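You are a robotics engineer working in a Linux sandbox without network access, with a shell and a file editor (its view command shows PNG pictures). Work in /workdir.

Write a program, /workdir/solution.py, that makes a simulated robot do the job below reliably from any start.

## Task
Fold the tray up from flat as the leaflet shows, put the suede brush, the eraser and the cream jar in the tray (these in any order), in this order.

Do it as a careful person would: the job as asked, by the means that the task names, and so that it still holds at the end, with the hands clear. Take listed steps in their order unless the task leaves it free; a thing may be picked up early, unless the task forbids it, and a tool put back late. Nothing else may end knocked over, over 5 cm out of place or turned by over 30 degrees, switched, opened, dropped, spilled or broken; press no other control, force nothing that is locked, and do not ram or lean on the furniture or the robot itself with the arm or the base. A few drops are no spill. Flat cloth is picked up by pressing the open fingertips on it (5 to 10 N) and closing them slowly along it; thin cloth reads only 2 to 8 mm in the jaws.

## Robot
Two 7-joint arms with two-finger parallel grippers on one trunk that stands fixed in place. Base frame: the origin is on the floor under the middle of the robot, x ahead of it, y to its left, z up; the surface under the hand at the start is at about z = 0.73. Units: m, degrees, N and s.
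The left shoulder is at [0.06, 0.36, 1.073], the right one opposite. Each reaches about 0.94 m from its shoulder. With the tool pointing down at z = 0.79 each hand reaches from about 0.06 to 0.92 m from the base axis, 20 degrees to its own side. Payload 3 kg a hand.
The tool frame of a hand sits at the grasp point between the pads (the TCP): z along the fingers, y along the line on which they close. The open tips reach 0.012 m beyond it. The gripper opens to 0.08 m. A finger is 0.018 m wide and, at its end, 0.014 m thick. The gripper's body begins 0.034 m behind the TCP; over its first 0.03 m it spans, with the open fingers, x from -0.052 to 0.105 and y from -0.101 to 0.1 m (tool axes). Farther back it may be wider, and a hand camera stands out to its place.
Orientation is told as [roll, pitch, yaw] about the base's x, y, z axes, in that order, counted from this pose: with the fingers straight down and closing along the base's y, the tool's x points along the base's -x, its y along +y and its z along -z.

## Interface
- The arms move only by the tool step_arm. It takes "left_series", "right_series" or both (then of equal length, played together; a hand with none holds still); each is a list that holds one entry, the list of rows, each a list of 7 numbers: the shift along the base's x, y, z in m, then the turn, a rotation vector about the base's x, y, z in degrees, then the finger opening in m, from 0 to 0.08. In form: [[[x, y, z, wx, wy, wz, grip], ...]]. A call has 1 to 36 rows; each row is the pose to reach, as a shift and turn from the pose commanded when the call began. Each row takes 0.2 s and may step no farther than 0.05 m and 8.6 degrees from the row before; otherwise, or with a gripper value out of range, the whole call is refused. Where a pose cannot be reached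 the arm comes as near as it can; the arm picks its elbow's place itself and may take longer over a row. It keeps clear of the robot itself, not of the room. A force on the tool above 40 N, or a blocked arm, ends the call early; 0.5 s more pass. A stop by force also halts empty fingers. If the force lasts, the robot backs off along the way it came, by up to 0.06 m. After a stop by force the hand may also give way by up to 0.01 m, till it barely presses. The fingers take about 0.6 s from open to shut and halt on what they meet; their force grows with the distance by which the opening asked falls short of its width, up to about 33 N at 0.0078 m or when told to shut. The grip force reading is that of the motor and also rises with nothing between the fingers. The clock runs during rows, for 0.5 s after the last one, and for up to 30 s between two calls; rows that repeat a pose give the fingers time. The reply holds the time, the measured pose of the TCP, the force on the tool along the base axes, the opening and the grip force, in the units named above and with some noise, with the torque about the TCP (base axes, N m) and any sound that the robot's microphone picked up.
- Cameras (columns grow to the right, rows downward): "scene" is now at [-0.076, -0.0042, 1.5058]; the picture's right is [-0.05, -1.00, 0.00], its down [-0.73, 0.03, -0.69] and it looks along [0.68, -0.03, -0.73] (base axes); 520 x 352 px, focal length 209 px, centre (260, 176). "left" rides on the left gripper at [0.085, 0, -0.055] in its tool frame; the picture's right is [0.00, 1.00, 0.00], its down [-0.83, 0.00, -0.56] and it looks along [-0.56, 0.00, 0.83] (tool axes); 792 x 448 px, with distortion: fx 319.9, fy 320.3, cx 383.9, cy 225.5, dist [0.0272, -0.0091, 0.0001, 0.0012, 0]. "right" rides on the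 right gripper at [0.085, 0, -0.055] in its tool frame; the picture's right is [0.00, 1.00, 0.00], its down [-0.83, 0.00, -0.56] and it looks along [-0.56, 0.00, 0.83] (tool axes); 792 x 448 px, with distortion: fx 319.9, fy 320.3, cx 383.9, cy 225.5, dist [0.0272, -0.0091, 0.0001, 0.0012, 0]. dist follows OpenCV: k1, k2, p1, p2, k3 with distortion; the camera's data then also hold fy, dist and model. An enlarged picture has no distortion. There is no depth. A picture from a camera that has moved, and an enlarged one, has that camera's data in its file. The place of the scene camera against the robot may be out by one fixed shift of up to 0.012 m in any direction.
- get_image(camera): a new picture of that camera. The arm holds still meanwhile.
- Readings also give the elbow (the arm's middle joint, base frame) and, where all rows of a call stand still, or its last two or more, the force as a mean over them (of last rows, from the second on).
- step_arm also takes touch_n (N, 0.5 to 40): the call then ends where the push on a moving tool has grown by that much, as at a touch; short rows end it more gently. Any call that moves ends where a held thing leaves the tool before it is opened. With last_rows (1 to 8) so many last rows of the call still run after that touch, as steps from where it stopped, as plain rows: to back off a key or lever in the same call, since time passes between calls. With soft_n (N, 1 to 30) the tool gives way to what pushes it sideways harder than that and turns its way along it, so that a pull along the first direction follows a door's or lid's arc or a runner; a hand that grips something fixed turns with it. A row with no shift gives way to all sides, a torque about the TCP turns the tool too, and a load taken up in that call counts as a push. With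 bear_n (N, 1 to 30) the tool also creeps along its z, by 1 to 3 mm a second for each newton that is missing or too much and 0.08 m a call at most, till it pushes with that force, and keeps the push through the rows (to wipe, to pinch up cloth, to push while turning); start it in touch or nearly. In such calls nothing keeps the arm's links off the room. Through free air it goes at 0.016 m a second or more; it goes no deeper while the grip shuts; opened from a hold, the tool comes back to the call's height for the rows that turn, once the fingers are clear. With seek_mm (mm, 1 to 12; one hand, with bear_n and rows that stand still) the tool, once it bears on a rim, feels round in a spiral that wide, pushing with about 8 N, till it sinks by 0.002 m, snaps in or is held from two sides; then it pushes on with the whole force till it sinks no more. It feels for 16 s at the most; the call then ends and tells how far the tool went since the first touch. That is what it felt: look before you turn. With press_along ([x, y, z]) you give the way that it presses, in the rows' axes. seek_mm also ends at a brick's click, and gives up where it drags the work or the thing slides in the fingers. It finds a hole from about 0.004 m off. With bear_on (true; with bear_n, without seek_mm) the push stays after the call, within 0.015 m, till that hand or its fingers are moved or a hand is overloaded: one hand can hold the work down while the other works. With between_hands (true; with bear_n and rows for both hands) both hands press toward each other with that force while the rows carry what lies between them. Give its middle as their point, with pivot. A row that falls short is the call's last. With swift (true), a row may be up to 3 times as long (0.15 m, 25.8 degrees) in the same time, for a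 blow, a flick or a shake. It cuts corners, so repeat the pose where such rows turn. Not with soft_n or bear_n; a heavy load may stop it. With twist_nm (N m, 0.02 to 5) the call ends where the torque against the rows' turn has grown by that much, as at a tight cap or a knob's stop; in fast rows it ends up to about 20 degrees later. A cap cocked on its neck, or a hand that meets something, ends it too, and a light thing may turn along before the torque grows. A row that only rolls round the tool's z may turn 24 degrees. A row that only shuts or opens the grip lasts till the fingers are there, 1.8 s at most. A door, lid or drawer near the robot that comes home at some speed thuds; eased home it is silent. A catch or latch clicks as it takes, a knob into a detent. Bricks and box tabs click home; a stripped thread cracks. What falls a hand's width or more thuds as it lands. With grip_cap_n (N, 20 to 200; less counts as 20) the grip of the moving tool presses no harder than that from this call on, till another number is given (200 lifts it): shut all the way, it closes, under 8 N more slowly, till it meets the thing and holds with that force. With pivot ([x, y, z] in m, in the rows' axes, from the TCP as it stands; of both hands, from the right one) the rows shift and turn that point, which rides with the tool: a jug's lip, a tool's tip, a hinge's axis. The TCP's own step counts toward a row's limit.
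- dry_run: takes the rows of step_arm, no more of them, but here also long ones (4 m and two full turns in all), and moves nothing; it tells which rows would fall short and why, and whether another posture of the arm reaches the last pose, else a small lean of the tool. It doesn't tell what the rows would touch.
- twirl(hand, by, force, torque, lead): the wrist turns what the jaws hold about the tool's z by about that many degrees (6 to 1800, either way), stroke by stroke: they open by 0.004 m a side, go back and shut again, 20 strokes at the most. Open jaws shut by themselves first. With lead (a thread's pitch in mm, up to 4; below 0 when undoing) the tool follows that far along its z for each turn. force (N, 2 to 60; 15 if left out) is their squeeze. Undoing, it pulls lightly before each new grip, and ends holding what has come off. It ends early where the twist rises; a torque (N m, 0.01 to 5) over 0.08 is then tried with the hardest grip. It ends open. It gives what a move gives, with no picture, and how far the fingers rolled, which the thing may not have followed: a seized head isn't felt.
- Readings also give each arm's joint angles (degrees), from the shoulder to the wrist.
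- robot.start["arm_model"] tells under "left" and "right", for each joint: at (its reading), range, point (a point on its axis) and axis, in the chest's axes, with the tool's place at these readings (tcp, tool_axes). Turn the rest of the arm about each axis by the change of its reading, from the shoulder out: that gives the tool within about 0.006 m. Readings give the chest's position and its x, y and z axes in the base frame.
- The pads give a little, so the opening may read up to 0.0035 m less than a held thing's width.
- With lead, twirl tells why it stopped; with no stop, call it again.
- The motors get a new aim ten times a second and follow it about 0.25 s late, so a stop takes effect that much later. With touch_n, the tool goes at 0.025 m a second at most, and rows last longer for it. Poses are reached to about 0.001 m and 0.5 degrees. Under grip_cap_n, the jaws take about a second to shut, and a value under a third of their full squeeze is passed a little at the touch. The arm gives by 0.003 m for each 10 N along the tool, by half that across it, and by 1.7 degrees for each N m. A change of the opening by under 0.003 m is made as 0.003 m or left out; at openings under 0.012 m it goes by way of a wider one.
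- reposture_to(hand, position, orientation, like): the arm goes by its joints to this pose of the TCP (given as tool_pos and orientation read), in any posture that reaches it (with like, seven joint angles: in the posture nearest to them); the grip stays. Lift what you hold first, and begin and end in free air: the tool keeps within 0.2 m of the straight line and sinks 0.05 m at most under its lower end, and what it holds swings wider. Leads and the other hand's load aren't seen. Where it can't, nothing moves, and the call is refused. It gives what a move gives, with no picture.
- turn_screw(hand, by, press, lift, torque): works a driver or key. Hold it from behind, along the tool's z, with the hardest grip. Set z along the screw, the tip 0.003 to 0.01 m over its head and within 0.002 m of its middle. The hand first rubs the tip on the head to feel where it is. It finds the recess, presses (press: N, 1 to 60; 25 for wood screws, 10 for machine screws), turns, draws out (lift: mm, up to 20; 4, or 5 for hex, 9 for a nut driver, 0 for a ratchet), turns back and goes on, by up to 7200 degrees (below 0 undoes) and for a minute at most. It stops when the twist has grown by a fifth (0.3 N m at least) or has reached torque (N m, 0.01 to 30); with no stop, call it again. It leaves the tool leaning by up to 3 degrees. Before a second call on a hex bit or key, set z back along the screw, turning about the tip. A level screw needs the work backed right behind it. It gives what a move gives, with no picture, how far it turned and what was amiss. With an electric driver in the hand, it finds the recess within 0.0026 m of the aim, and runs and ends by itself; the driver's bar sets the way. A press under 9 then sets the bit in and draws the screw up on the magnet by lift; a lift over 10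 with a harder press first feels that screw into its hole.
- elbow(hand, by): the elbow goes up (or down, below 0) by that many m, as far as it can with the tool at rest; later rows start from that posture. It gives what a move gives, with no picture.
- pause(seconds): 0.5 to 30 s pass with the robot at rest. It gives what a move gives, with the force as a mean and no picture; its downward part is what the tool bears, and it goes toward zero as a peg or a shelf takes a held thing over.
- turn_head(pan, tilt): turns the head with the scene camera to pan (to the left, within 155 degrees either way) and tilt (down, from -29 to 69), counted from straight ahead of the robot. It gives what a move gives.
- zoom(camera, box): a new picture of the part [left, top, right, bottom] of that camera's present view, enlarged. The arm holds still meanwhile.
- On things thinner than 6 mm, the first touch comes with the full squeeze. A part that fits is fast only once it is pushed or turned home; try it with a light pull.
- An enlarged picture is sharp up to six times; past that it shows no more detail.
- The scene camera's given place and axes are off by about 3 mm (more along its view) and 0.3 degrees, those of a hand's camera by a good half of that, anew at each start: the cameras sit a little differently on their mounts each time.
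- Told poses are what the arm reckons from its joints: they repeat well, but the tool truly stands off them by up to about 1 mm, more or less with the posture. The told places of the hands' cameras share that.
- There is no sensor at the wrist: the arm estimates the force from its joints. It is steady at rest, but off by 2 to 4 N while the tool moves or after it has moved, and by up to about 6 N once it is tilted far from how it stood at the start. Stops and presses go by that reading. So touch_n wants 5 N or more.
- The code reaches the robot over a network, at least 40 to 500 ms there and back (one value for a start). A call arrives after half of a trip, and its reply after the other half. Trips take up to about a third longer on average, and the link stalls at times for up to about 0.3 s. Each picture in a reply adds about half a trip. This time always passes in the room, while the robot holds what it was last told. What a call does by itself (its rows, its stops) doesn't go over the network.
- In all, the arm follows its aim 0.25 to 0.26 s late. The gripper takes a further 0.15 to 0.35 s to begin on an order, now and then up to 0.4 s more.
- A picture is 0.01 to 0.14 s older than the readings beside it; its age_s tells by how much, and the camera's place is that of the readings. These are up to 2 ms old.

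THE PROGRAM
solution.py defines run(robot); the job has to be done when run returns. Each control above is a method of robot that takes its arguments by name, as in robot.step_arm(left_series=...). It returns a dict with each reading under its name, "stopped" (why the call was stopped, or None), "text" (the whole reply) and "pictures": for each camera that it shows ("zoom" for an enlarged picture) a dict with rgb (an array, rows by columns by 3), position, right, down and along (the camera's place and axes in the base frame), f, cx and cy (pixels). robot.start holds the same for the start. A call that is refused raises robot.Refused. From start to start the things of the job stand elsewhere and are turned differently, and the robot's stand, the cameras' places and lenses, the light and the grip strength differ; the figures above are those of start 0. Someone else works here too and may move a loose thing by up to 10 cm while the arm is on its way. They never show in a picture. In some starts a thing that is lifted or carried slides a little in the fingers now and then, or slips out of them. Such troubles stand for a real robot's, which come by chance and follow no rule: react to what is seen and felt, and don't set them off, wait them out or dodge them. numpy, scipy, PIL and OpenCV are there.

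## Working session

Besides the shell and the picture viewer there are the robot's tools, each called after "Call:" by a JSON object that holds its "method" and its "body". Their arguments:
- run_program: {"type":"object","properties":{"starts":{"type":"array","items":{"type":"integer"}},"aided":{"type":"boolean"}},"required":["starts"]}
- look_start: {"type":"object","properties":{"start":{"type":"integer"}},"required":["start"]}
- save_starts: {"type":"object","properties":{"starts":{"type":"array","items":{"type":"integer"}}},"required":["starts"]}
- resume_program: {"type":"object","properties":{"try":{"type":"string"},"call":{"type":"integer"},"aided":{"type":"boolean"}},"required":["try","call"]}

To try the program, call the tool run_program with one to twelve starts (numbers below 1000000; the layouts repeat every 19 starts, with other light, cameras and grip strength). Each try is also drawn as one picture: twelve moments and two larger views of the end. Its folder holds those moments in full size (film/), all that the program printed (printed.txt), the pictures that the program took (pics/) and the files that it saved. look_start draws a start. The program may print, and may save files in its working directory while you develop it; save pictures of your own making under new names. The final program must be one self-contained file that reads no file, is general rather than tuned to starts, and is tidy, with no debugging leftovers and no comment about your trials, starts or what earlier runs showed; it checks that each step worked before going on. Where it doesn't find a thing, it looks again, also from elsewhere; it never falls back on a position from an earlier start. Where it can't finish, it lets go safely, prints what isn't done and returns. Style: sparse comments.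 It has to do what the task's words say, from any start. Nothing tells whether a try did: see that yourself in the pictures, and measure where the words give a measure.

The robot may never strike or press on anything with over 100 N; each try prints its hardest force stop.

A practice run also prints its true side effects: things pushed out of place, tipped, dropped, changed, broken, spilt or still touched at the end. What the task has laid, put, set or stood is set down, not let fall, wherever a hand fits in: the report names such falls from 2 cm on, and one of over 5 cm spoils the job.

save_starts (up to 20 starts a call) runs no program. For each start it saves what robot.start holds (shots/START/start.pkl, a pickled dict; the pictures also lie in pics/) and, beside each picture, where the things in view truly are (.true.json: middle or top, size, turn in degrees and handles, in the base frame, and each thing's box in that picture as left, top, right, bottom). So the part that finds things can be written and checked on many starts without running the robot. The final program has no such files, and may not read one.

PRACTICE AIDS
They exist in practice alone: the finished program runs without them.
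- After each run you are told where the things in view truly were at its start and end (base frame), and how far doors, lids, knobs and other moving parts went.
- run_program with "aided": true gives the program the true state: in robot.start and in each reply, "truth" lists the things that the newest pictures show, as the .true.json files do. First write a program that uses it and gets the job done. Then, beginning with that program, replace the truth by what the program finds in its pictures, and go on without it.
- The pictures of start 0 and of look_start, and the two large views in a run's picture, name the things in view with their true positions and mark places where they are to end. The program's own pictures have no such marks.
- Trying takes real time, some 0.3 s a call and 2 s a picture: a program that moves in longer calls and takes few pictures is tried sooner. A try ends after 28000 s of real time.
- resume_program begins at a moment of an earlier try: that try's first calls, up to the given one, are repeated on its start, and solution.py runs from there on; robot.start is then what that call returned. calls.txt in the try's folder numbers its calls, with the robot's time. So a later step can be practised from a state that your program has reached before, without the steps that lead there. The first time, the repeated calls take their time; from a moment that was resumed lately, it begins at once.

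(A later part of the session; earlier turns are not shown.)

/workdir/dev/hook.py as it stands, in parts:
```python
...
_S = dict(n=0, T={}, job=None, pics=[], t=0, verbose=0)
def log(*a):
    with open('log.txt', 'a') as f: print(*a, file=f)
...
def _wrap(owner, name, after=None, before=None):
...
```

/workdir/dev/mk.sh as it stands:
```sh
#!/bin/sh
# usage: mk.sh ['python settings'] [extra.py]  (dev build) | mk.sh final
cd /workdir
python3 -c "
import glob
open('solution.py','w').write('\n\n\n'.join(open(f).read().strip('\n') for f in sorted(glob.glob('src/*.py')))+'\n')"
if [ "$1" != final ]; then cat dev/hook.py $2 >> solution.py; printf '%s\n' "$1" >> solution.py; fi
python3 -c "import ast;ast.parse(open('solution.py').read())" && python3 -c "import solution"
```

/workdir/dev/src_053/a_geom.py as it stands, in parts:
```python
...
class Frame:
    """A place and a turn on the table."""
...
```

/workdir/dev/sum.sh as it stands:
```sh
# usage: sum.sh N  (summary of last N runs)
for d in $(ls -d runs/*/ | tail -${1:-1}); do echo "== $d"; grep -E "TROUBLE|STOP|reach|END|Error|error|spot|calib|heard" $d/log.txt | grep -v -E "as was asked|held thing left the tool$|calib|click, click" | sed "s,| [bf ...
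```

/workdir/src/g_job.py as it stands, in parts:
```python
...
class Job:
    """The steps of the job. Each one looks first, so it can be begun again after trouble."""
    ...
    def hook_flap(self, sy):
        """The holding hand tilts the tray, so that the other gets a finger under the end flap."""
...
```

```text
truly, at the start (base frame, m): tray middle [0.641, 0.23, 0.731], turned -83.0 degrees; suede brush middle [0.788, -0.181, 0.755], turned 80.0 degrees; tray inside top [0.645, 0.23, 0.733], turned -83.0 degrees; eraser middle [0.71, -0.163, 0.75], turned 69.0 degrees; cream jar middle [0.626, -0.142, 0.76], turned 76.0 degrees; tray front wall middle [0.541, 0.217, 0.731], turned to 0.0 degrees (shut 90.0, open 0.0); tray left front ear middle [0.525, 0.358, 0.731], turned to 0.0 degrees (shut 90.0, open 0.0); tray left outer wall middle [0.623, 0.371, 0.731], turned to 0.0 degrees (shut 90.0, open 0.0); tray left wall top middle [0.619, 0.403, 0.731], turned to 0.0 degrees (shut 90.0, open 0.0); small black work board middle [0.715, -0.164, 0.735], turned 76.0 degrees; tray left inner wall middle [0.615, 0.435, 0.731], turned to 0.0 degrees (shut 90.0, open 0.0); tray back wall middle [0.741, 0.242, 0.731], turned to 0.0 degrees (shut 90.0, open 0.0); tray right front ear middle [0.56, 0.076, 0.731], turned to 0.0 degrees (shut 90.0, open 0.0); tray right outer wall middle [0.659, 0.088, 0.731], turned to 0.0 degrees (shut 90.0, open 0.0); tray left back ear middle [0.722, 0.383, 0.731], turned to 0.0 degrees (shut 90.0, open 0.0); tray right wall top middle [0.663, 0.056, 0.731], turned to 0.0 degrees (shut 90.0, open 0.0)
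truly, at the end (base frame, m): tray middle [0.533, 0.119, 0.731], turned -90.0 degrees; suede brush middle [0.515, 0.149, 0.748], turned 91.0 degrees; tray inside top [0.537, 0.119, 0.733], turned -90.0 degrees; eraser middle [0.555, 0.064, 0.743], turned 0.0 degrees; cream jar middle [0.564, 0.161, 0.753], turned 62.0 degrees; tray right wall top middle [0.533, 0.009, 0.79], turned to 89.0 degrees (shut 90.0, open 0.0); tray back wall middle [0.604, 0.119, 0.761], turned to 90.6 degrees (shut 90.0, open 0.0); tray right inner wall middle [0.533, 0.013, 0.761], turned to 90.2 degrees (shut 90.0, open 0.0); tray right outer wall middle [0.533, 0.006, 0.761], turned to 89.5 degrees (shut 90.0, open 0.0); tray right back ear middle [0.572, 0.009, 0.759], turned to 89.6 degrees (shut 90.0, open 0.0); tray front wall middle [0.461, 0.119, 0.761], turned to 89.9 degrees (shut 90.0, open 0.0); tray right front ear middle [0.493, 0.009, 0.759], turned to 89.6 degrees (shut 90.0, open 0.0); tray left wall top middle [0.533, 0.229, 0.789], turned to 90.5 degrees (shut 90.0, open 0.0); tray left inner wall middle [0.533, 0.225, 0.761], turned to 88.8 degrees (shut 90.0, open 0.0); tray left outer wall middle [0.533, 0.233, 0.761], turned to 89.5 degrees (shut 90.0, open 0.0); tray left back ear middle [0.572, 0.229, 0.759], turned to 89.6 degrees (shut 90.0, open 0.0)
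truly, parts that move: tray front wall turns from 90 (shut) to 0 (open) degrees: 0 at the start, -0.7 to 157.9 on the way, 89.9 at the end; tray left front ear turns from 90 (shut) to 0 (open) degrees: 0 at the start, -68.7 to 151.2 on the way, 89.6 at the end; tray left outer wall turns from 90 (shut) to 0 (open) degrees: 0 at the start, 0 to 90.4 on the way, 89.5 at the end; tray left wall top turns from 90 (shut) to 0 (open) degrees: 0 at the start, 0 to 99.4 on the way, 90.5 at the end; tray left inner wall turns from 90 (shut) to 0 (open) degrees: 0 at the start, 0 to 108.7 on the way, 88.8 at the end; tray back wall turns from 90 (shut) to 0 (open) degrees: 0 at the start, 0 to 157.5 on the way, 90.6 at the end; tray right front ear turns from 90 (shut) to 0 (open) degrees: 0 at the start, -68.7 to 152.4 on the way, 89.6 at the end; tray right outer wall turns from 90 (shut) to 0 (open) degrees: 0 at the start, -1 to 90.5 on the way, 89.5 at the end

start 2024: the program ran to its end; ended at 635 s after 292 calls; force stops 0; side effects: none; picture: runs/057_start2024/film.png
truly, at the start (base frame, m): tray middle [0.587, 0.214, 0.731], turned 79.0 degrees; suede brush middle [0.711, -0.287, 0.755], turned 85.0 degrees; tray inside top [0.583, 0.215, 0.733], turned 79.0 degrees; eraser middle [0.632, -0.275, 0.75], turned 74.0 degrees; cream jar middle [0.546, -0.262, 0.76], turned 81.0 degrees; tray front wall middle [0.686, 0.195, 0.731], turned to 0.0 degrees (shut 90.0, open 0.0); tray leaflet middle [0.843, 0.126, 0.863], turned -95.0 degrees; small black work board middle [0.637, -0.276, 0.735], turned 81.0 degrees; tray right outer wall middle [0.615, 0.354, 0.731], turned to 0.0 degrees (shut 90.0, open 0.0); tray right front ear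 middle [0.713, 0.334, 0.731], turned to 0.0 degrees (shut 90.0, open 0.0); tray back wall middle [0.489, 0.234, 0.731], turned to 0.0 degrees (shut 90.0, open 0.0); tray right wall top middle [0.622, 0.386, 0.731], turned to 0.0 degrees (shut 90.0, open 0.0); tray left outer wall middle [0.559, 0.075, 0.731], turned to 0.0 degrees (shut 90.0, open 0.0); tray left front ear middle [0.657, 0.056, 0.731], turned to 0.0 degrees (shut 90.0, open 0.0); tray right back ear middle [0.518, 0.373, 0.731], turned to 0.0 degrees (shut 90.0, open 0.0); tray right inner wall middle [0.628, 0.417, 0.731], turned to 0.0 degrees (shut 90.0, open 0.0)
truly, at the end (base frame, m): tray middle [0.483, 0.18, 0.731], turned 70.0 degrees; suede brush middle [0.478, 0.213, 0.748], turned 70.0 degrees; tray inside top [0.479, 0.181, 0.733], turned 70.0 degrees; eraser middle [0.485, 0.121, 0.743], turned -21.0 degrees; cream jar middle [0.526, 0.206, 0.753], turned 46.0 degrees; tray left wall top middle [0.445, 0.077, 0.79], turned to 88.8 degrees (shut 90.0, open 0.0); tray front wall middle [0.551, 0.155, 0.761], turned to 89.4 degrees (shut 90.0, open 0.0); tray left inner wall middle [0.446, 0.08, 0.761], turned to 90.5 degrees (shut 90.0, open 0.0); tray left outer wall middle [0.444, 0.074, 0.761], turned to 89.5 degrees (shut 90.0, open 0.0); tray left front ear middle [0.482, 0.063, 0.76], turned to 89.6 degrees (shut 90.0, open 0.0); tray back wall middle [0.416, 0.205, 0.761], turned to 89.9 degrees (shut 90.0, open 0.0); tray left back ear middle [0.408, 0.09, 0.759], turned to 89.6 degrees (shut 90.0, open 0.0); tray right wall top middle [0.522, 0.283, 0.789], turned to 90.8 degrees (shut 90.0, open 0.0); tray right inner wall middle [0.52, 0.28, 0.761], turned to 88.5 degrees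 (shut 90.0, open 0.0); tray right front ear middle [0.559, 0.269, 0.76], turned to 89.6 degrees (shut 90.0, open 0.0); tray right outer wall middle [0.523, 0.286, 0.761], turned to 89.5 degrees (shut 90.0, open 0.0)
truly, parts that move: tray front wall turns from 90 (shut) to 0 (open) degrees: 0 at the start, 0 to 154.3 on the way, 89.4 at the end; tray right outer wall turns from 90 (shut) to 0 (open) degrees: 0 at the start, 0 to 90.4 on the way, 89.5 at the end; tray right front ear turns from 90 (shut) to 0 (open) degrees: 0 at the start, -56.7 to 150.6 on the way, 89.6 at the end; tray back wall turns from 90 (shut) to 0 (open) degrees: 0 at the start, -0.7 to 158 on the way, 89.9 at the end; tray right wall top turns from 90 (shut) to 0 (open) degrees: 0 at the start, 0 to 98.7 on the way, 90.8 at the end; tray left outer wall turns from 90 (shut) to 0 (open) degrees: 0 at the start, -1.6 to 90.5 on the way, 89.5 at the end; tray left front ear turns from 90 (shut) to 0 (open) degrees: 0 at the start, -56.7 to 150.6 on the way, 89.6 at the end; tray right back ear turns from 90 (shut) to 0 (open) degrees: 0 at the start, -69.1 to 151.8 on the way, 89.6 at the end

start 2025: the program ran to its end; ended at 617 s after 306 calls; force stops 0; side effects: none; picture: runs/057_start2025/film.png
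truly, at the start (base frame, m): tray middle [0.686, 0.219, 0.731], turned -89.0 degrees; suede brush middle [0.738, -0.285, 0.755], turned -26.0 degrees; tray inside top [0.69, 0.22, 0.733], turned -89.0 degrees; eraser middle [0.778, -0.215, 0.75], turned -37.0 degrees; cream jar middle [0.821, -0.14, 0.76], turned -30.0 degrees; tray left front ear middle [0.584, 0.359, 0.731], turned to 0.0 degrees (shut 90.0, open 0.0); tray front wall middle [0.586, 0.217, 0.731], turned to 0.0 degrees (shut 90.0, open 0.0); tray left outer wall middle [0.683, 0.362, 0.731], turned to 0.0 degrees (shut 90.0, open 0.0); tray left wall top middle [0.682, 0.394, 0.731], turned to 0.0 degrees (shut 90.0, open 0.0); small black work board middle [0.775, -0.22, 0.735], turned -30.0 degrees; tray left inner wall middle [0.681, 0.426, 0.731], turned to 0.0 degrees (shut 90.0, open 0.0); tray right front ear middle [0.591, 0.075, 0.731], turned to 0.0 degrees (shut 90.0, open 0.0); tray left back ear middle [0.782, 0.364, 0.731], turned to 0.0 degrees (shut 90.0, open 0.0); tray back wall middle [0.787, 0.222, 0.731], turned to 0.0 degrees (shut 90.0, open 0.0); tray right outer wall middle [0.69, 0.077, 0.731], turned to 0.0 degrees (shut 90.0, open 0.0); tray right wall top middle [0.691, 0.045, 0.731], turned to 0.0 degrees (shut 90.0, open 0.0)
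truly, at the end (base frame, m): tray middle [0.584, 0.059, 0.731], turned -100.0 degrees; suede brush middle [0.575, 0.095, 0.748], turned 80.0 degrees; tray inside top [0.588, 0.059, 0.733], turned -100.0 degrees; eraser middle [0.597, 0.002, 0.743], turned -10.0 degrees; cream jar middle [0.622, 0.094, 0.753], turned -54.0 degrees; tray right wall top middle [0.565, -0.049, 0.79], turned to 88.8 degrees (shut 90.0, open 0.0); tray back wall middle [0.655, 0.047, 0.761], turned to 89.4 degrees (shut 90.0, open 0.0); tray right inner wall middle [0.566, -0.045, 0.761], turned to 90.5 degrees (shut 90.0, open 0.0); tray right outer wall middle [0.564, -0.052, 0.761], turned to 89.5 degrees (shut 90.0, open 0.0); tray right back ear middle [0.604, -0.056, 0.76], turned to 89.6 degrees (shut 90.0, open 0.0); tray front wall middle [0.514, 0.072, 0.761], turned to 90.2 degrees (shut 90.0, open 0.0); tray right front ear middle [0.526, -0.042, 0.759], turned to 89.6 degrees (shut 90.0, open 0.0); tray left wall top middle [0.603, 0.168, 0.79], turned to 90.4 degrees (shut 90.0, open 0.0); tray left inner wall middle [0.602, 0.164, 0.761], turned to 88.9 degrees (shut 90.0, open 0.0); tray left back ear middle [0.642, 0.161, 0.76], turned to 89.6 degrees (shut 90.0, open 0.0); tray left outer wall middle [0.603, 0.171, 0.761], turned to 89.5 degrees (shut 90.0, open 0.0)
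truly, parts that move: tray left front ear turns from 90 (shut) to 0 (open) degrees: 0 at the start, -70.2 to 151.7 on the way, 89.6 at the end; tray front wall turns from 90 (shut) to 0 (open) degrees: 0 at the start, -0.8 to 158.3 on the way, 90.2 at the end; tray left outer wall turns from 90 (shut) to 0 (open) degrees: 0 at the start, 0 to 90.4 on the way, 89.5 at the end; tray left wall top turns from 90 (shut) to 0 (open) degrees: 0 at the start, 0 to 99.3 on the way, 90.4 at the end; tray left inner wall turns from 90 (shut) to 0 (open) degrees: 0 at the start, 0 to 109.8 on the way, 88.9 at the end; tray right front ear turns from 90 (shut) to 0 (open) degrees: 0 at the start, -70.2 to 151 on the way, 89.6 at the end; tray left back ear turns from 90 (shut) to 0 (open) degrees: 0 at the start, -60.5 to 149 on the way, 89.6 at the end; tray back wall turns from 90 (shut) to 0 (open) degrees: 0 at the start, 0 to 155.5 on the way, 89.4 at the end

start 2028: the program ran to its end; ended at 710 s after 329 calls; force stops 0; side effects: none; picture: runs/057_start2028/film.png
truly, at the start (base frame, m): tray middle [0.653, 0.08, 0.731], turned -108.0 degrees; suede brush middle [0.643, -0.435, 0.755], turned -7.0 degrees; tray inside top [0.656, 0.079, 0.733], turned -108.0 degrees; eraser middle [0.658, -0.357, 0.75], turned -18.0 degrees; cream jar middle [0.675, -0.271, 0.76], turned -11.0 degrees; tray right front ear middle [0.513, -0.024, 0.731], turned to 0.0 degrees (shut 90.0, open 0.0); tray front wall middle [0.557, 0.112, 0.731], turned to 0.0 degrees (shut 90.0, open 0.0); tray right outer wall middle [0.607, -0.055, 0.731], turned to 0.0 degrees (shut 90.0, open 0.0); tray right wall top middle [0.597, -0.086, 0.731], turned to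 0.0 degrees (shut 90.0, open 0.0); tray right inner wall middle [0.587, -0.116, 0.731], turned to 0.0 degrees (shut 90.0, open 0.0); tray left front ear middle [0.603, 0.246, 0.731], turned to 0.0 degrees (shut 90.0, open 0.0); tray right back ear middle [0.702, -0.086, 0.731], turned to 0.0 degrees (shut 90.0, open 0.0); tray left outer wall middle [0.698, 0.215, 0.731], turned to 0.0 degrees (shut 90.0, open 0.0); small black work board middle [0.657, -0.362, 0.735], turned -11.0 degrees; tray back wall middle [0.748, 0.048, 0.731], turned to 0.0 degrees (shut 90.0, open 0.0); tray left wall top middle [0.708, 0.246, 0.731], turned to 0.0 degrees (shut 90.0, open 0.0)
truly, at the end (base frame, m): tray middle [0.628, -0.002, 0.731], turned -108.0 degrees; suede brush middle [0.623, 0.032, 0.748], turned 72.0 degrees; tray inside top [0.632, -0.003, 0.733], turned -108.0 degrees; eraser middle [0.632, -0.06, 0.743], turned -18.0 degrees; cream jar middle [0.671, 0.028, 0.753], turned -44.0 degrees; tray right wall top middle [0.594, -0.106, 0.79], turned to 88.9 degrees (shut 90.0, open 0.0); tray back wall middle [0.696, -0.023, 0.761], turned to 89.8 degrees (shut 90.0, open 0.0); tray right inner wall middle [0.595, -0.103, 0.761], turned to 90.3 degrees (shut 90.0, open 0.0); tray right outer wall middle [0.593, -0.11, 0.761], turned to 89.5 degrees (shut 90.0, open 0.0); tray right back ear middle [0.632, -0.118, 0.759], turned to 89.6 degrees (shut 90.0, open 0.0); tray front wall middle [0.56, 0.02, 0.761], turned to 90.2 degrees (shut 90.0, open 0.0); tray right front ear middle [0.557, -0.094, 0.759], turned to 89.6 degrees (shut 90.0, open 0.0); tray left wall top middle [0.661, 0.103, 0.79], turned to 90.3 degrees (shut 90.0, open 0.0); tray left inner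 wall middle [0.66, 0.1, 0.761], turned to 89.0 degrees (shut 90.0, open 0.0); tray left back ear middle [0.699, 0.091, 0.759], turned to 89.6 degrees (shut 90.0, open 0.0); tray left outer wall middle [0.662, 0.107, 0.761], turned to 89.5 degrees (shut 90.0, open 0.0)
truly, parts that move: tray right front ear turns from 90 (shut) to 0 (open) degrees: 0 at the start, -64.1 to 151.4 on the way, 89.6 at the end; tray front wall turns from 90 (shut) to 0 (open) degrees: 0 at the start, -0.7 to 156.4 on the way, 90.2 at the end; tray right outer wall turns from 90 (shut) to 0 (open) degrees: 0 at the start, -2.2 to 90.5 on the way, 89.5 at the end; tray right wall top turns from 90 (shut) to 0 (open) degrees: 0 at the start, 0 to 99 on the way, 88.9 at the end; tray right inner wall turns from 90 (shut) to 0 (open) degrees: 0 at the start, 0 to 110.7 on the way, 90.3 at the end; tray left front ear turns from 90 (shut) to 0 (open) degrees: 0 at the start, -64.1 to 152.9 on the way, 89.6 at the end; tray right back ear turns from 90 (shut) to 0 (open) degrees: 0 at the start, -71.9 to 151.3 on the way, 89.6 at the end; tray left outer wall turns from 90 (shut) to 0 (open) degrees: 0 at the start, -1.8 to 90.5 on the way, 89.5 at the end

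start 2031: the program ran to its end; ended at 857 s after 390 calls; force stops 0; side effects: none; picture: runs/057_start2031/film.png
truly, at the start (base frame, m): tray middle [0.691, 0.164, 0.731], turned -90.0 degrees; suede brush middle [0.709, -0.263, 0.755], turned -113.0 degrees; tray inside top [0.695, 0.164, 0.733], turned -90.0 degrees; eraser middle [0.781, -0.299, 0.75], turned -124.0 degrees; cream jar middle [0.859, -0.337, 0.76], turned -117.0 degrees; tray left front ear middle [0.592, 0.306, 0.731], turned to 0.0 degrees (shut 90.0, open 0.0); tray left outer wall middle [0.692, 0.306, 0.731], turned to 0.0 degrees (shut 90.0, open 0.0); tray left wall top middle [0.692, 0.339, 0.731], turned to 0.0 degrees (shut 90.0, open 0.0); tray front wall middle [0.591, 0.164, 0.731], turned to 0.0 degrees (shut 90.0, open 0.0); tray left inner wall middle [0.692, 0.37, 0.731], turned to 0.0 degrees (shut 90.0, open 0.0); tray left back ear middle [0.791, 0.306, 0.731], turned to 0.0 degrees (shut 90.0, open 0.0); tray back wall middle [0.792, 0.164, 0.731], turned to 0.0 degrees (shut 90.0, open 0.0); tray right front ear middle [0.592, 0.022, 0.731], turned to 0.0 degrees (shut 90.0, open 0.0); tray right outer wall middle [0.691, 0.021, 0.731], turned to 0.0 degrees (shut 90.0, open 0.0); small black work board middle [0.776, -0.296, 0.735], turned -117.0 degrees; tray right wall top middle [0.691, -0.011, 0.731], turned to 0.0 degrees (shut 90.0, open 0.0)
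truly, at the end (base frame, m): tray middle [0.643, 0.161, 0.731], turned -97.0 degrees; suede brush middle [0.709, -0.263, 0.755], turned -113.0 degrees; tray inside top [0.647, 0.16, 0.733], turned -97.0 degrees; eraser middle [0.781, -0.299, 0.75], turned -124.0 degrees; cream jar middle [0.859, -0.337, 0.76], turned -117.0 degrees; tray right inner wall middle [0.618, -0.044, 0.732], turned to -0.0 degrees (shut 90.0, open 0.0); tray right wall top middle [0.622, -0.013, 0.732], turned to -0.0 degrees (shut 90.0, open 0.0); tray right front ear middle [0.591, 0.056, 0.759], turned to 89.5 degrees (shut 90.0, open 0.0); tray left front ear middle [0.618, 0.275, 0.759], turned to 88.8 degrees (shut 90.0, open 0.0); tray left inner wall middle [0.668, 0.366, 0.732], turned to -0.0 degrees (shut 90.0, open 0.0); tray right outer wall middle [0.626, 0.02, 0.732], turned to 0.0 degrees (shut 90.0, open 0.0); tray left wall top middle [0.665, 0.335, 0.732], turned to 0.1 degrees (shut 90.0, open 0.0); tray left outer wall middle [0.661, 0.302, 0.732], turned to 0.2 degrees (shut 90.0, open 0.0); tray right back ear middle [0.67, 0.046, 0.76], turned to 88.9 degrees (shut 90.0, open 0.0); tray left back ear middle [0.697, 0.268, 0.76], turned to 85.8 degrees (shut 90.0, open 0.0); tray front wall middle [0.572, 0.17, 0.761], turned to 90.0 degrees (shut 90.0, open 0.0)
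truly, parts that move: tray left front ear turns from 90 (shut) to 0 (open) degrees: 0 at the start, -68.3 to 150.4 on the way, 88.8 at the end; tray left outer wall turns from 90 (shut) to 0 (open) degrees: 0 at the start, 0 to 0.4 on the way, 0.2 at the end; tray left wall top turns from 90 (shut) to 0 (open) degrees: 0 at the start, 0 to 0.2 on the way, 0.1 at the end; tray front wall turns from 90 (shut) to 0 (open) degrees: 0 at the start, -0.8 to 157.8 on the way, 90 at the end; tray left inner wall turns from 90 (shut) to 0 (open) degrees: 0 at the start, 0 to 0 on the way, -0 at the end; tray left back ear turns from 90 (shut) to 0 (open) degrees: 0 at the start, -71.3 to 150.9 on the way, 85.8 at the end; tray back wall turns from 90 (shut) to 0 (open) degrees: 0 at the start, 0 to 158.7 on the way, 88.7 at the end; tray right front ear turns from 90 (shut) to 0 (open) degrees: 0 at the start, -68.3 to 151 on the way, 89.5 at the end
Not done: the right end wall, the left end wall, setting the tray ready, and filling the tray (the tabs did not click home).

start 2046: the program ran to its end; ended at 609 s after 285 calls; force stops 0; side effects: none; picture: runs/057_start2046/film.png
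truly, at the start (base frame, m): tray middle [0.579, 0.316, 0.731], turned -98.0 degrees; suede brush middle [0.637, -0.214, 0.755], turned 51.0 degrees; tray inside top [0.583, 0.315, 0.733], turned -98.0 degrees; eraser middle [0.579, -0.159, 0.75], turned 40.0 degrees; cream jar middle [0.516, -0.099, 0.76], turned 47.0 degrees; small black work board middle [0.582, -0.163, 0.735], turned 47.0 degrees; tray back wall middle [0.679, 0.303, 0.731], turned to 0.0 degrees (shut 90.0, open 0.0); tray leaflet middle [0.833, 0.263, 0.863], turned -92.0 degrees; tray front wall middle [0.479, 0.329, 0.731], turned to 0.0 degrees (shut 90.0, open 0.0); tray right outer wall middle [0.56, 0.175, 0.731], turned to 0.0 degrees (shut 90.0, open 0.0); tray left outer wall middle [0.598, 0.457, 0.731], turned to 0.0 degrees (shut 90.0, open 0.0); tray right back ear middle [0.659, 0.162, 0.731], turned to 0.0 degrees (shut 90.0, open 0.0); tray left back ear middle [0.696, 0.444, 0.731], turned to 0.0 degrees (shut 90.0, open 0.0); tray right wall top middle [0.556, 0.143, 0.731], turned to 0.0 degrees (shut 90.0, open 0.0); tray left wall top middle [0.602, 0.489, 0.731], turned to 0.0 degrees (shut 90.0, open 0.0); tray right front ear middle [0.462, 0.188, 0.731], turned to 0.0 degrees (shut 90.0, open 0.0)
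truly, at the end (base frame, m): tray middle [0.484, 0.159, 0.731], turned -100.0 degrees; suede brush middle [0.473, 0.191, 0.748], turned 80.0 degrees; tray inside top [0.488, 0.158, 0.733], turned -100.0 degrees; eraser middle [0.496, 0.103, 0.743], turned -11.0 degrees; cream jar middle [0.521, 0.195, 0.753], turned 6.0 degrees; tray right wall top middle [0.464, 0.051, 0.79], turned to 88.8 degrees (shut 90.0, open 0.0); tray back wall middle [0.554, 0.146, 0.761], turned to 89.8 degrees (shut 90.0, open 0.0); tray right inner wall middle [0.465, 0.054, 0.761], turned to 90.5 degrees (shut 90.0, open 0.0); tray right outer wall middle [0.464, 0.047, 0.761], turned to 89.5 degrees (shut 90.0, open 0.0); tray right back ear middle [0.503, 0.044, 0.759], turned to 89.6 degrees (shut 90.0, open 0.0); tray front wall middle [0.414, 0.172, 0.761], turned to 90.2 degrees (shut 90.0, open 0.0); tray right front ear middle [0.426, 0.058, 0.759], turned to 89.6 degrees (shut 90.0, open 0.0); tray left wall top middle [0.503, 0.267, 0.789], turned to 90.7 degrees (shut 90.0, open 0.0); tray left inner wall middle [0.503, 0.264, 0.761], turned to 88.6 degrees (shut 90.0, open 0.0); tray left back ear middle [0.542, 0.26, 0.759], turned to 89.6 degrees (shut 90.0, open 0.0); tray left outer wall middle [0.504, 0.271, 0.761], turned to 89.5 degrees (shut 90.0, open 0.0)
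truly, parts that move: tray back wall turns from 90 (shut) to 0 (open) degrees: 0 at the start, 0 to 156.8 on the way, 89.8 at the end; tray front wall turns from 90 (shut) to 0 (open) degrees: 0 at the start, -0.7 to 157.7 on the way, 90.2 at the end; tray right outer wall turns from 90 (shut) to 0 (open) degrees: 0 at the start, -2.3 to 90.5 on the way, 89.5 at the end; tray left outer wall turns from 90 (shut) to 0 (open) degrees: 0 at the start, -0.3 to 90.4 on the way, 89.5 at the end; tray right back ear turns from 90 (shut) to 0 (open) degrees: 0 at the start, -65.1 to 149.9 on the way, 89.6 at the end; tray left back ear turns from 90 (shut) to 0 (open) degrees: 0 at the start, -65.1 to 149.3 on the way, 89.6 at the end; tray right wall top turns from 90 (shut) to 0 (open) degrees: 0 at the start, 0 to 99.7 on the way, 88.8 at the end; tray left wall top turns from 90 (shut) to 0 (open) degrees: 0 at the start, 0 to 99.8 on the way, 90.7 at the end
```

```bash
cd /workdir && sh dev/sum.sh 12 150; grep -n -A60 "== end_wall" runs/057_start2031/log.txt | head -75 | sed 's/bw=.*rfe=[0-9]*//' | cut -c1-150
```

```text
== runs/057_start1007/
  spot (0.548 0.260 0.0) edge (0.478 0.000 0.0)
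  #43 right hand out of reach, approached as far as the arm can: row 10 (row 10: the arm is stretched; short by 0.001 m and 3.0 degrees)
  spot (0.548 0.260 0.0) edge (0.478 0.000 0.0)
  spot (0.583 0.260 0.0) edge (0.478 0.000 0.0)
  spot (0.583 0.260 -20.0) edge (0.478 0.000 0.0)
  spot (0.583 0.240 -20.0) edge (0.478 0.000 0.0)
  spot (0.583 0.240 -20.0) edge (0.478 0.000 0.0)
  spot (0.583 0.080 -20.0) edge (0.478 0.000 0.0)
#302 t=668 cpu=20 END bw=90 fw=90 lbe=90 lfe=90 liw=89 low=90 lwt=90 rbe=90 rfe=90 riw=91 row=90 rwt=89
== runs/057_start1019/
  spot (0.501 0.140 -0.1) edge (0.430 0.000 -0.1)
  spot (0.501 0.140 -0.1) edge (0.430 0.000 -0.1)
  spot (0.536 0.140 -0.1) edge (0.430 0.000 -0.1)
  spot (0.536 0.140 -0.1) edge (0.430 0.000 -0.1)
  spot (0.536 0.140 -0.1) edge (0.430 0.000 -0.1)
  spot (0.536 0.140 -0.1) edge (0.430 0.000 -0.1)
  spot (0.536 0.120 -0.1) edge (0.430 0.000 -0.1)
#301 t=624 cpu=20 END bw=89 fw=90 lbe=90 lfe=90 liw=90 low=90 lwt=90 rbe=90 rfe=90 riw=90 row=90 rwt=89
== runs/057_start2016/
  spot (0.549 0.060 -0.1) edge (0.479 0.000 -0.1)
  spot (0.549 0.060 -0.1) edge (0.479 0.000 -0.1)
  spot (0.584 0.060 -0.1) edge (0.479 0.000 -0.1)
  spot (0.584 0.060 -0.1) edge (0.479 0.000 -0.1)
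  spot (0.584 0.060 -10.1) edge (0.479 0.000 -0.1)
  spot (0.584 0.060 -10.1) edge (0.479 0.000 -0.1)
  spot (0.584 0.060 -10.1) edge (0.479 0.000 -0.1)
#293 t=650 cpu=21 END bw=91 fw=90 lbe=90 lfe=90 liw=90 low=90 lwt=90 rbe=90 rfe=90 riw=90 row=90 rwt=89
== runs/057_start2020/
  spot (0.502 0.180 -0.2) edge (0.432 0.000 -0.2)
  spot (0.502 0.180 -0.2) edge (0.432 0.000 -0.2)
  spot (0.537 0.180 -0.2) edge (0.432 0.000 -0.2)
  spot (0.537 0.180 -0.2) edge (0.432 0.000 -0.2)
  spot (0.537 0.180 -10.2) edge (0.432 0.000 -0.2)
  spot (0.537 0.180 -10.2) edge (0.432 0.000 -0.2)
  spot (0.537 0.120 -10.2) edge (0.432 0.000 -0.2)
#286 t=604 cpu=20 END bw=90 fw=90 lbe=90 lfe=90 liw=89 low=90 lwt=91 rbe=90 rfe=90 riw=90 row=90 rwt=89
== runs/057_start2021/
  spot (0.501 0.280 -0.1) edge (0.431 0.000 -0.1)
  spot (0.501 0.280 -0.1) edge (0.431 0.000 -0.1)
  spot (0.556 0.280 9.9) edge (0.431 0.000 -0.1)
  spot (0.556 0.280 -10.1) edge (0.431 0.000 -0.1)
  spot (0.536 0.260 -10.1) edge (0.431 0.000 -0.1)
  spot (0.536 0.260 -10.1) edge (0.431 0.000 -0.1)
  spot (0.536 0.120 -10.1) edge (0.431 0.000 -0.1)
  #266 TROUBLE Trouble('the fingers have met something on the way to the eraser') 
#307 t=723 cpu=22 END bw=90 fw=90 lbe=90 lfe=90 liw=88 low=90 lwt=91 rbe=90 rfe=90 riw=91 row=90 rwt=89
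== runs/057_start2022/
  spot (0.449 0.180 0.1) edge (0.379 0.000 0.1)
  spot (0.449 0.180 0.1) edge (0.379 0.000 0.1)
  spot (0.484 0.180 -19.9) edge (0.379 0.000 0.1)
  spot (0.484 0.180 -19.9) edge (0.379 0.000 0.1)
  #161 right hand out of reach, approached as far as the arm can: row 10 (row 10: the arm would meet the other arm; short by 0.005 m and 6.0 degrees)
  spot (0.504 0.200 -19.9) edge (0.379 0.000 0.1)
  spot (0.504 0.200 -19.9) edge (0.379 0.000 0.1)
  spot (0.484 0.180 -19.9) edge (0.379 0.000 0.1)
#332 t=679 cpu=21 END bw=89 fw=90 lbe=90 lfe=90 liw=89 low=90 lwt=91 rbe=90 rfe=90 riw=91 row=90 rwt=89
== runs/057_start2023/
  spot (0.499 0.220 -0.1) edge (0.429 0.000 -0.1)
  spot (0.499 0.220 -0.1) edge (0.429 0.000 -0.1)
  spot (0.534 0.220 -0.1) edge (0.429 0.000 -0.1)
  spot (0.534 0.220 -0.1) edge (0.429 0.000 -0.1)
  spot (0.534 0.220 -0.1) edge (0.429 0.000 -0.1)
  spot (0.534 0.220 -0.1) edge (0.429 0.000 -0.1)
  spot (0.534 0.120 -0.1) edge (0.429 0.000 -0.1)
#293 t=614 cpu=20 END bw=91 fw=90 lbe=90 lfe=90 liw=89 low=90 lwt=90 rbe=90 rfe=90 riw=90 row=90 rwt=89
== runs/057_start2024/
  spot (0.450 0.220 0.2) edge (0.380 0.000 0.2)
  spot (0.450 0.220 0.2) edge (0.380 0.000 0.2)
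  spot (0.485 0.220 -19.8) edge (0.380 0.000 0.2)
  spot (0.485 0.220 -19.8) edge (0.380 0.000 0.2)
  #145 right hand out of reach, approached as far as the arm can: row 10 (row 10: the arm would meet the other arm; short by 0.007 m and 8.0 degrees)
  spot (0.505 0.220 -19.8) edge (0.380 0.000 0.2)
  spot (0.505 0.220 -19.8) edge (0.380 0.000 0.2)
  spot (0.485 0.180 -19.8) edge (0.380 0.000 0.2)
#292 t=635 cpu=19 END bw=89 fw=90 lbe=90 lfe=90 liw=88 low=90 lwt=91 rbe=90 rfe=90 riw=90 row=90 rwt=89
== runs/057_start2025/
  spot (0.550 0.220 -0.1) edge (0.480 0.000 -0.1)
  spot (0.550 0.220 -0.1) edge (0.480 0.000 -0.1)
  spot (0.585 0.220 -0.1) edge (0.480 0.000 -0.1)
  spot (0.585 0.220 -10.1) edge (0.480 0.000 -0.1)
  spot (0.585 0.220 -10.1) edge (0.480 0.000 -0.1)
  spot (0.585 0.220 -10.1) edge (0.480 0.000 -0.1)
  spot (0.585 0.060 -10.1) edge (0.480 0.000 -0.1)
  #267 TROUBLE Trouble('the fingers have met something on the way to the eraser') 
#306 t=617 cpu=21 END bw=89 fw=90 lbe=90 lfe=90 liw=89 low=90 lwt=90 rbe=90 rfe=90 riw=90 row=90 rwt=89
== runs/057_start2028/
  spot (0.598 0.080 0.2) edge (0.528 0.000 0.2)
  #43 TROUBLE Trouble('the tray has moved') | 
  spot (0.599 0.080 0.2) edge (0.529 0.000 0.2)
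  #61 TROUBLE Trouble('the tray has moved') | 
  spot (0.598 0.080 0.2) edge (0.529 0.000 0.2)
  spot (0.598 0.080 0.2) edge (0.529 0.000 0.2)
  spot (0.633 0.080 0.2) edge (0.529 0.000 0.2)
  spot (0.633 0.080 -9.8) edge (0.529 0.000 0.2)
  spot (0.633 0.080 -19.8) edge (0.529 0.000 0.2)
  spot (0.633 0.080 -19.8) edge (0.529 0.000 0.2)
  spot (0.634 0.000 -19.8) edge (0.529 0.000 0.2)
#329 t=709 cpu=23 END bw=90 fw=90 lbe=90 lfe=90 liw=89 low=90 lwt=90 rbe=90 rfe=90 riw=90 row=90 rwt=89
== runs/057_start2031/
  spot (0.600 0.160 -0.0) edge (0.530 0.000 -0.0)
  spot (0.600 0.160 -0.0) edge (0.530 0.000 -0.0)
  spot (0.635 0.160 -0.0) edge (0.530 0.000 -0.0)
  spot (0.635 0.160 -10.0) edge (0.530 0.000 -0.0)
  spot (0.635 0.160 -10.0) edge (0.530 0.000 -0.0)
  #217 TROUBLE Trouble('the tabs did not click home') 
  spot (0.635 0.160 -10.0) edge (0.530 0.000 -0.0)
  #273 TROUBLE Trouble('the tabs did not click home') 
  spot (0.635 0.160 -10.0) edge (0.530 0.000 -0.0)
  #329 TROUBLE Trouble('the tabs did not click home') 
  spot (0.635 0.160 -10.0) edge (0.530 0.000 -0.0)
  #385 TROUBLE Trouble('the tabs did not click home') 
#390 t=857 cpu=14 END bw=89 fw=90 lbe=86 lfe=89 rbe=89 rfe=90
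Not done: the right end wall, the left end wall, setting the tray ready, and filling the tray (the tabs did not click home).
== runs/057_start2046/
  spot (0.448 0.320 0.1) edge (0.379 0.000 0.1)
  spot (0.448 0.320 0.1) edge (0.379 0.000 0.1)
  spot (0.483 0.320 -9.9) edge (0.379 0.000 0.1)
  spot (0.483 0.320 -9.9) edge (0.379 0.000 0.1)
  #144 right hand out of reach, approached as far as the arm can: row 10 (row 10: the arm would meet the other arm; short by 0.006 m and 7.0 degrees)
  spot (0.483 0.300 -9.9) edge (0.379 0.000 0.1)
  spot (0.483 0.300 -9.9) edge (0.379 0.000 0.1)
  spot (0.484 0.160 -9.9) edge (0.379 0.000 0.1)
#285 t=609 cpu=19 END bw=90 fw=90 lbe=90 lfe=90 liw=89 low=90 lwt=91 rbe=90 rfe=90 riw=90 row=90 rwt=89
170:#159 t=409 == end_wall (-1,)
171-  spot (0.635 0.160 -10.0) edge (0.530 0.000 -0.0)
172-    #160 l[-72  59  35] F[1 0 5] w3 |  (0.636 0.162 -10.0)
173-    #161 r[  3 -91 178] F[-2 -1 -1] w79 |  (0.636 0.162 -10.0)
174-  #162 find r0.12 (0.636 0.160 -9.8) q0.065 err [ 1 -2] 0.2 | 
175-    #163 r[   2 -212   22] F[-1  0  0] w70 |  (0.636 0.162 -10.0)
176-    #164 l[-72  60  41] F[ 1 -1 -1] w3 |  (0.636 0.165 -10.0)
177-    #165 r[   2 -194   23] F[ 0 -4  3] w71 |  (0.637 0.165 -10.0)
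178-    #166 l[-72  62  40] F[ 1  8 15] w3 |  (0.637 0.162 -10.0)
179-    #167 l[-70  62  40] F[ 0  8 10] w3 |  (0.636 0.162 -9.0)
180-    #169 r[  1 -45  59] F[-1 -1  1] w20 |  (0.636 0.159 -10.0)
181-    #170 dwelt 
182-    #171 r[   1 -116  114] F[-2  0  0] w70 |  (0.636 0.159 -10.0)
183-    #172 r[  3 -90 179] F[0 0 1] w80 |  (0.636 0.159 -10.0)
184-  #173 find r0.12 (0.638 0.157 -9.9) q0.061 err [ 2 -1] 0.1 | 
185-    #174 r[   3 -210   86] F[0 0 3] w65 |  (0.636 0.159 -10.0)
186-    #176 r[   3 -102   31] F[-2 -1  2] w35 |  (0.636 0.159 -10.0)
187-    #177 r[   3 -105   25] F[-2 -1  1] w29 |  (0.636 0.159 -10.0)
188-    #178 r[   3 -107   25] F[-2  0  2] w25 |  (0.636 0.159 -10.0)
189-    #179 r[   3 -108   26] F[-1 -2  1] w21 |  (0.636 0.159 -10.0)
190-    #180 r[   3 -109   27] F[-2  1  2] w17 |  (0.636 0.159 -10.0)
191-    #181 r[   2 -110   27] F[-1  0  1] w13 |  (0.636 0.159 -10.0)
192-    #182 r[   3 -111   27] F[-1  0  0] w10 |  (0.636 0.159 -10.0)
193-    #183 r[   3 -111   27] F[-1  0  0] w6 |  (0.636 0.159 -10.0)
194-    #184 r[   2 -110   24] F[-2 -1  0] w6 |  (0.636 0.158 -10.0)
195-    #185 r[   3 -110   21] F[-2 -1  1] w6 |  (0.636 0.158 -10.0)
196-    #186 r[   2 -110   18] F[-2  0  1] w6 |  (0.636 0.158 -10.0)
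197-    #187 r[   2 -110   15] F[-3  0  0] w6 |  (0.636 0.158 -10.0)
198-    #188 r[   3 -110   13] F[-3 -1  1] w6 |  (0.636 0.158 -10.0)
199-    #189 r[   3 -110   13] F[-2  0  1] w25 |  (0.636 0.158 -10.0)
200-    #190 r[   3 -105   24] F[-2  0  0] w29 |  (0.636 0.158 -10.0)
201-    #191 r[   3 -106   25] F[-2  0  1] w25 |  (0.636 0.158 -10.0)
202-    #192 r[   3 -107   26] F[-2  0  1] w21 |  (0.636 0.158 -10.0)
203-    #193 r[   2 -108   26] F[-1 -1  1] w17 |  (0.636 0.158 -10.0)
204-    #194 r[   2 -109   26] F[-3  0  0] w13 |  (0.636 0.158 -10.0)
205-    #195 r[   3 -110   28] F[-3 -1  1] w10 |  (0.636 0.158 -10.0)
206-    #196 r[   2 -110   27] F[-2  0  1] w6 |  (0.636 0.158 -10.0)
207-    #197 r[   2 -110   24] F[-1  0  1] w6 |  (0.636 0.158 -10.0)
208-    #198 r[   3 -110   21] F[-1 -1  1] w6 |  (0.636 0.158 -10.0)
209-    #199 r[   3 -110   18] F[-2 -2  0] w6 |  (0.636 0.158 -10.0)
210-    #200 r[   3 -110   15] F[-1  0  0] w6 |  (0.636 0.158 -10.0)
211-    #201 r[   3 -110   13] F[-1  0  1] w6 |  (0.636 0.158 -10.0)
212-    #202 r[   3 -110   13] F[-1  0  1] w25 |  (0.636 0.158 -10.0)
213-    #203 r[   2 -105   24] F[-2  1  2] w29 |  (0.636 0.158 -10.0)
214-    #204 r[   3 -106   25] F[-1  0  0] w25 |  (0.636 0.158 -10.0)
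215-    #205 r[   3 -107   26] F[-2  0  1] w21 |  (0.636 0.158 -10.0)
216-    #206 r[   2 -108   27] F[-1  0  0] w17 |  (0.636 0.158 -10.0)
217-    #207 r[   3 -109   27] F[-2 -1  0] w13 |  (0.636 0.158 -10.0)
218-    #208 r[   3 -110   27] F[-1  0  0] w10 |  (0.636 0.158 -10.0)
219-    #209 r[   3 -110   27] F[-1  0  0] w6 |  (0.636 0.158 -10.0)
220-    #210 r[   2 -110   24] F[-1  0  0] w6 |  (0.636 0.158 -10.0)
221-    #211 r[   2 -110   21] F[-1  1 -1] w6 |  (0.636 0.158 -10.0)
222-    #212 r[   2 -110   18] F[-1  0  1] w6 |  (0.636 0.158 -10.0)
223-    #213 r[   3 -110   15] F[-1 -1  2] w6 |  (0.636 0.158 -10.0)
224-    #214 r[   3 -110   13] F[-1  0  2] w6 |  (0.636 0.158 -10.0)
225-    #215 r[   3 -110   13] F[-1  0  1] w25 |  (0.636 0.158 -10.0)
226-    #216 r[   3 -110   13] F[-1  0  2] w30 |  (0.636 0.158 -10.0)
227-    #217 r[   3 -110  128] F[-1 -1  0] w30 |  (0.636 0.158 -10.0)
228-  #217 TROUBLE Trouble('the tabs did not click home') | 
229-    #218 l[-73  61  34] F[1 0 1] w35 |  (0.636 0.158 -10.0)
230-    #219 l[-74  62 135] F[ 0  0 -1] w35 |  (0.636 0.158 -10.0)
--
233:#221 t=536 == end_wall (-1,)
234-    #222 l[-219  286  250] F[1 0 0] w80 r[-109 -344  250] F[-1  0  0] w80 |  (0.636 0.158 -10.0)
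235-    #223 l[-70  59 129] F[1 1 0] w50 r[ -1 -89 181] F[0 0 0] w80 |  (0.636 0.158 -10.0)
236-  #224 find r0.12 (0.637 0.158 -9.0) q0.071 err [1 0] 1.0 | 
237-    #225 l[-71  59  36] F[1 0 1] w50 |  (0.636 0.158 -10.0)
238-    #226 l[-72  59  36] F[0 0 1] w3 |  (0.638 0.159 -9.0)
239-  spot (0.635 0.160 -10.0) edge (0.530 0.000 -0.0)
240-    #227 l[-72  59  36] F[0 0 7] w3 |  (0.638 0.159 -9.0)
241-    #228 r[  0 -92 179] F[-1 -2  1] w80 |  (0.638 0.159 -9.0)
242-  #229 find r0.12 (0.639 0.158 -9.1) q0.066 err [ 1 -1] -0.1 | 
243-    #230 r[   0 -209   87] F[-1 -2  2] w65 |  (0.638 0.159 -9.0)
244-    #232 r[   0 -102   31] F[-2  0  0] w34 |  (0.638 0.159 -9.0)
245-    #233 r[   0 -105   24] F[-2 -1  0] w29 |  (0.638 0.159 -9.0)
```

```bash
cd /workdir && grep -A16 "== end_wall (-1" runs/057_start2046/log.txt | head -30 | sed 's/bw=.*rfe=[0-9]*//' | cut -c1-150
```

```text
#147 t=336 == end_wall (-1,)
  spot (0.483 0.300 -9.9) edge (0.379 0.000 0.1)
    #148 r[   0 -119  181] F[ 0 -1  1] w79 |  (0.485 0.321 -10.0)
    #149 l[-72  61  35] F[-1  0 10] w3 r[   0 -118  181] F[1 0 2] w79 |  (0.482 0.300 -10.0)
    #150 l[-72  61  35] F[ 0  0 11] w3 |  (0.482 0.300 -10.0)
    #151 r[  3 -90 178] F[ 1 -1  0] w79 |  (0.482 0.300 -10.0)
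  #152 find r0.12 (0.483 0.300 -10.1) q0.072 err [1 1] -0.1 | 
    #153 r[   1 -209   22] F[ 0 -1  2] w71 |  (0.482 0.300 -10.0)
    #154 l[-71  65  42] F[ 1  1 -1] w3 |  (0.481 0.301 -10.0)
    #155 r[   2 -188   22] F[ 1 -3  1] w71 |  (0.481 0.301 -10.0)
    #156 l[-72  61  36] F[1 3 2] w3 |  riw=3 row=7 rwt=3 (0.482 0.300 -10.0)
    #157 l[-72  61  35] F[0 1 9] w3 |  riw=3 row=8 rwt=4 (0.482 0.300 -10.0)
    #159 r[  0 -46  60] F[ 2 -3  4] w20 |  riw=10 row=89 rwt=90 (0.483 0.301 -9.0)
    #160 dwelt  riw=9 row=90 rwt=91
    #161 r[   2 -116  113] F[ 0 -1  1] w70 |  row=50 rwt=51 (0.482 0.300 -10.0)
    #162 r[  3 -90 178] F[ 1 -2  0] w80 |  row=50 rwt=51 (0.482 0.300 -10.0)
  #163 find r0.12 (0.483 0.301 -9.9) q0.072 err [1 1] 0.1 |  row=50 rwt=51
```

```bash
cd /workdir && cat dev/x1.py | head -40; sed -n 155,175p runs/057_start2031/calls.txt; grep -n -B14 "== end_wall" runs/057_start2031/log.txt | head -18 | cut -c1-170
```

```text
def x1(robot):
    job = Job(robot); job.walls.update({1: 90, -1: 90}); job.tucked |= {1, -1}
    try: job.survey()
    except Trouble: pass
    job.tray = Frame(0.44, 0.34, -10)
    log(attempt(job, job.end_wall, -1))
155 393.2 s step_arm
156 402.1 s pause
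157 404.2 s step_arm
158 409.3 s step_arm
159 409.8 s get_image
160 412.6 s step_arm
161 414.2 s step_arm
162 414.6 s get_image
163 418.1 s step_arm
164 420.5 s step_arm
165 422.0 s step_arm
166 424.3 s step_arm
167 426.3 s step_arm
168 434.4 s step_arm
169 436.8 s step_arm
170 441.8 s pause
171 444.4 s step_arm
172 447.0 s step_arm
173 447.4 s get_image
174 450.4 s step_arm
175 458.5 s step_arm
156-    #148 r[ 58 -98  33] F[-1 -2  1] w32 | bw=90 fw=90 lbe=86 lfe=89 rbe=128 rfe=-38 (0.637 0.162 -9.0)
157-    #149 r[ 63 -88  33] F[-2 -1  1] w22 | bw=89 fw=90 lbe=86 lfe=89 rbe=150 rfe=-38 (0.637 0.162 -9.0)
158-    #150 dwelt bw=89 fw=90 lbe=86 lfe=89 rbe=150 rfe=-38
159-    #151 r[  71 -135   34] F[-1  0  2] w70 | bw=89 fw=90 lbe=86 lfe=89 rbe=89 rfe=-38 (0.637 0.162 -9.0)
160-    #152 r[-140 -150   34] F[-2  0  2] w20 | bw=89 fw=90 lbe=86 lfe=89 rbe=89 rfe=-38 (0.636 0.162 -9.0)
161-    #153 r[ -69 -121   33] F[ 0 -2  1] w70 | bw=89 fw=90 lbe=86 lfe=89 rbe=89 rfe=89 (0.637 0.162 -9.0)
162-    #154 r[-56 -98  33] F[-1 -2  2] w32 | bw=89 fw=90 lbe=86 lfe=89 rbe=89 rfe=129 (0.636 0.162 -10.0)
163-    #155 r[-63 -88  34] F[ 0 -1  2] w22 | bw=89 fw=90 lbe=86 lfe=89 rbe=89 rfe=151 (0.637 0.162 -9.0)
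164-    #156 dwelt bw=89 fw=90 lbe=86 lfe=89 rbe=89 rfe=151
165-    #157 r[ -72 -134   33] F[-1 -1  1] w70 | bw=89 fw=90 lbe=86 lfe=89 rbe=89 rfe=90 (0.637 0.162 -9.0)
166-    #158 r[  4 -92 179] F[-1 -2 -1] w79 | bw=89 fw=90 lbe=86 lfe=89 rbe=89 rfe=90 (0.636 0.162 -10.0)
167-  #159 find r0.12 (0.637 0.161 -9.9) q0.047 err [ 1 -1] 0.1 | bw=89 fw=90 lbe=86 lfe=89 rbe=89 rfe=90
168-     angle 88.0 amp 0.391 med 0.005
169-     angle 89.0 amp 0.422 med 0.010
170:#159 t=409 == end_wall (-1,)
--
219-    #209 r[   3 -110   27] F[-1  0  0] w6 | bw=89 fw=90 lbe=86 lfe=89 rbe=89 rfe=90 (0.636 0.158 -10.0)
220-    #210 r[   2 -110   24] F[-1  0  0] w6 | bw=89 fw=90 lbe=86 lfe=89 rbe=89 rfe=90 (0.636 0.158 -10.0)
```

```bash
cd /workdir && cat > dev/x1.py <<'E'
def _tr(r, s, ways, *a, **k):
    T = _S['T']
    log('       ', *['%s %s t%s' % (n[5:], T[n]['centre'], T[n].get('tilt', T[n].get('now'))) for n in ('tray', 'tray right inner wall', 'tray left inner wall') if n in T], [T[n].get('handles') for n in ('tray right inner wall',) if n in T])
_wrap(Arms, 'move', _tr)
def x1(robot):
    job = Job(robot); job.walls.update({1: 90, -1: 90}); job.tucked |= {1, -1}
    _S['verbose'] = True
    job.tray = Frame(0.636, 0.160, -9.8); job.holder = 'left'
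    job.arms.aim['left'] = job.arms.aim['left']._replace(grip=0.0)
    go = job.go
    def go2(*a, **k):
        go(*a, **k); robot.get_image(camera='right'); robot.get_image(camera='left')
    job.go = go2
    job.hook_flap(-1)
E
sh dev/mk.sh "MAIN=x1" dev/x1.py
```

```text
(no output)
```

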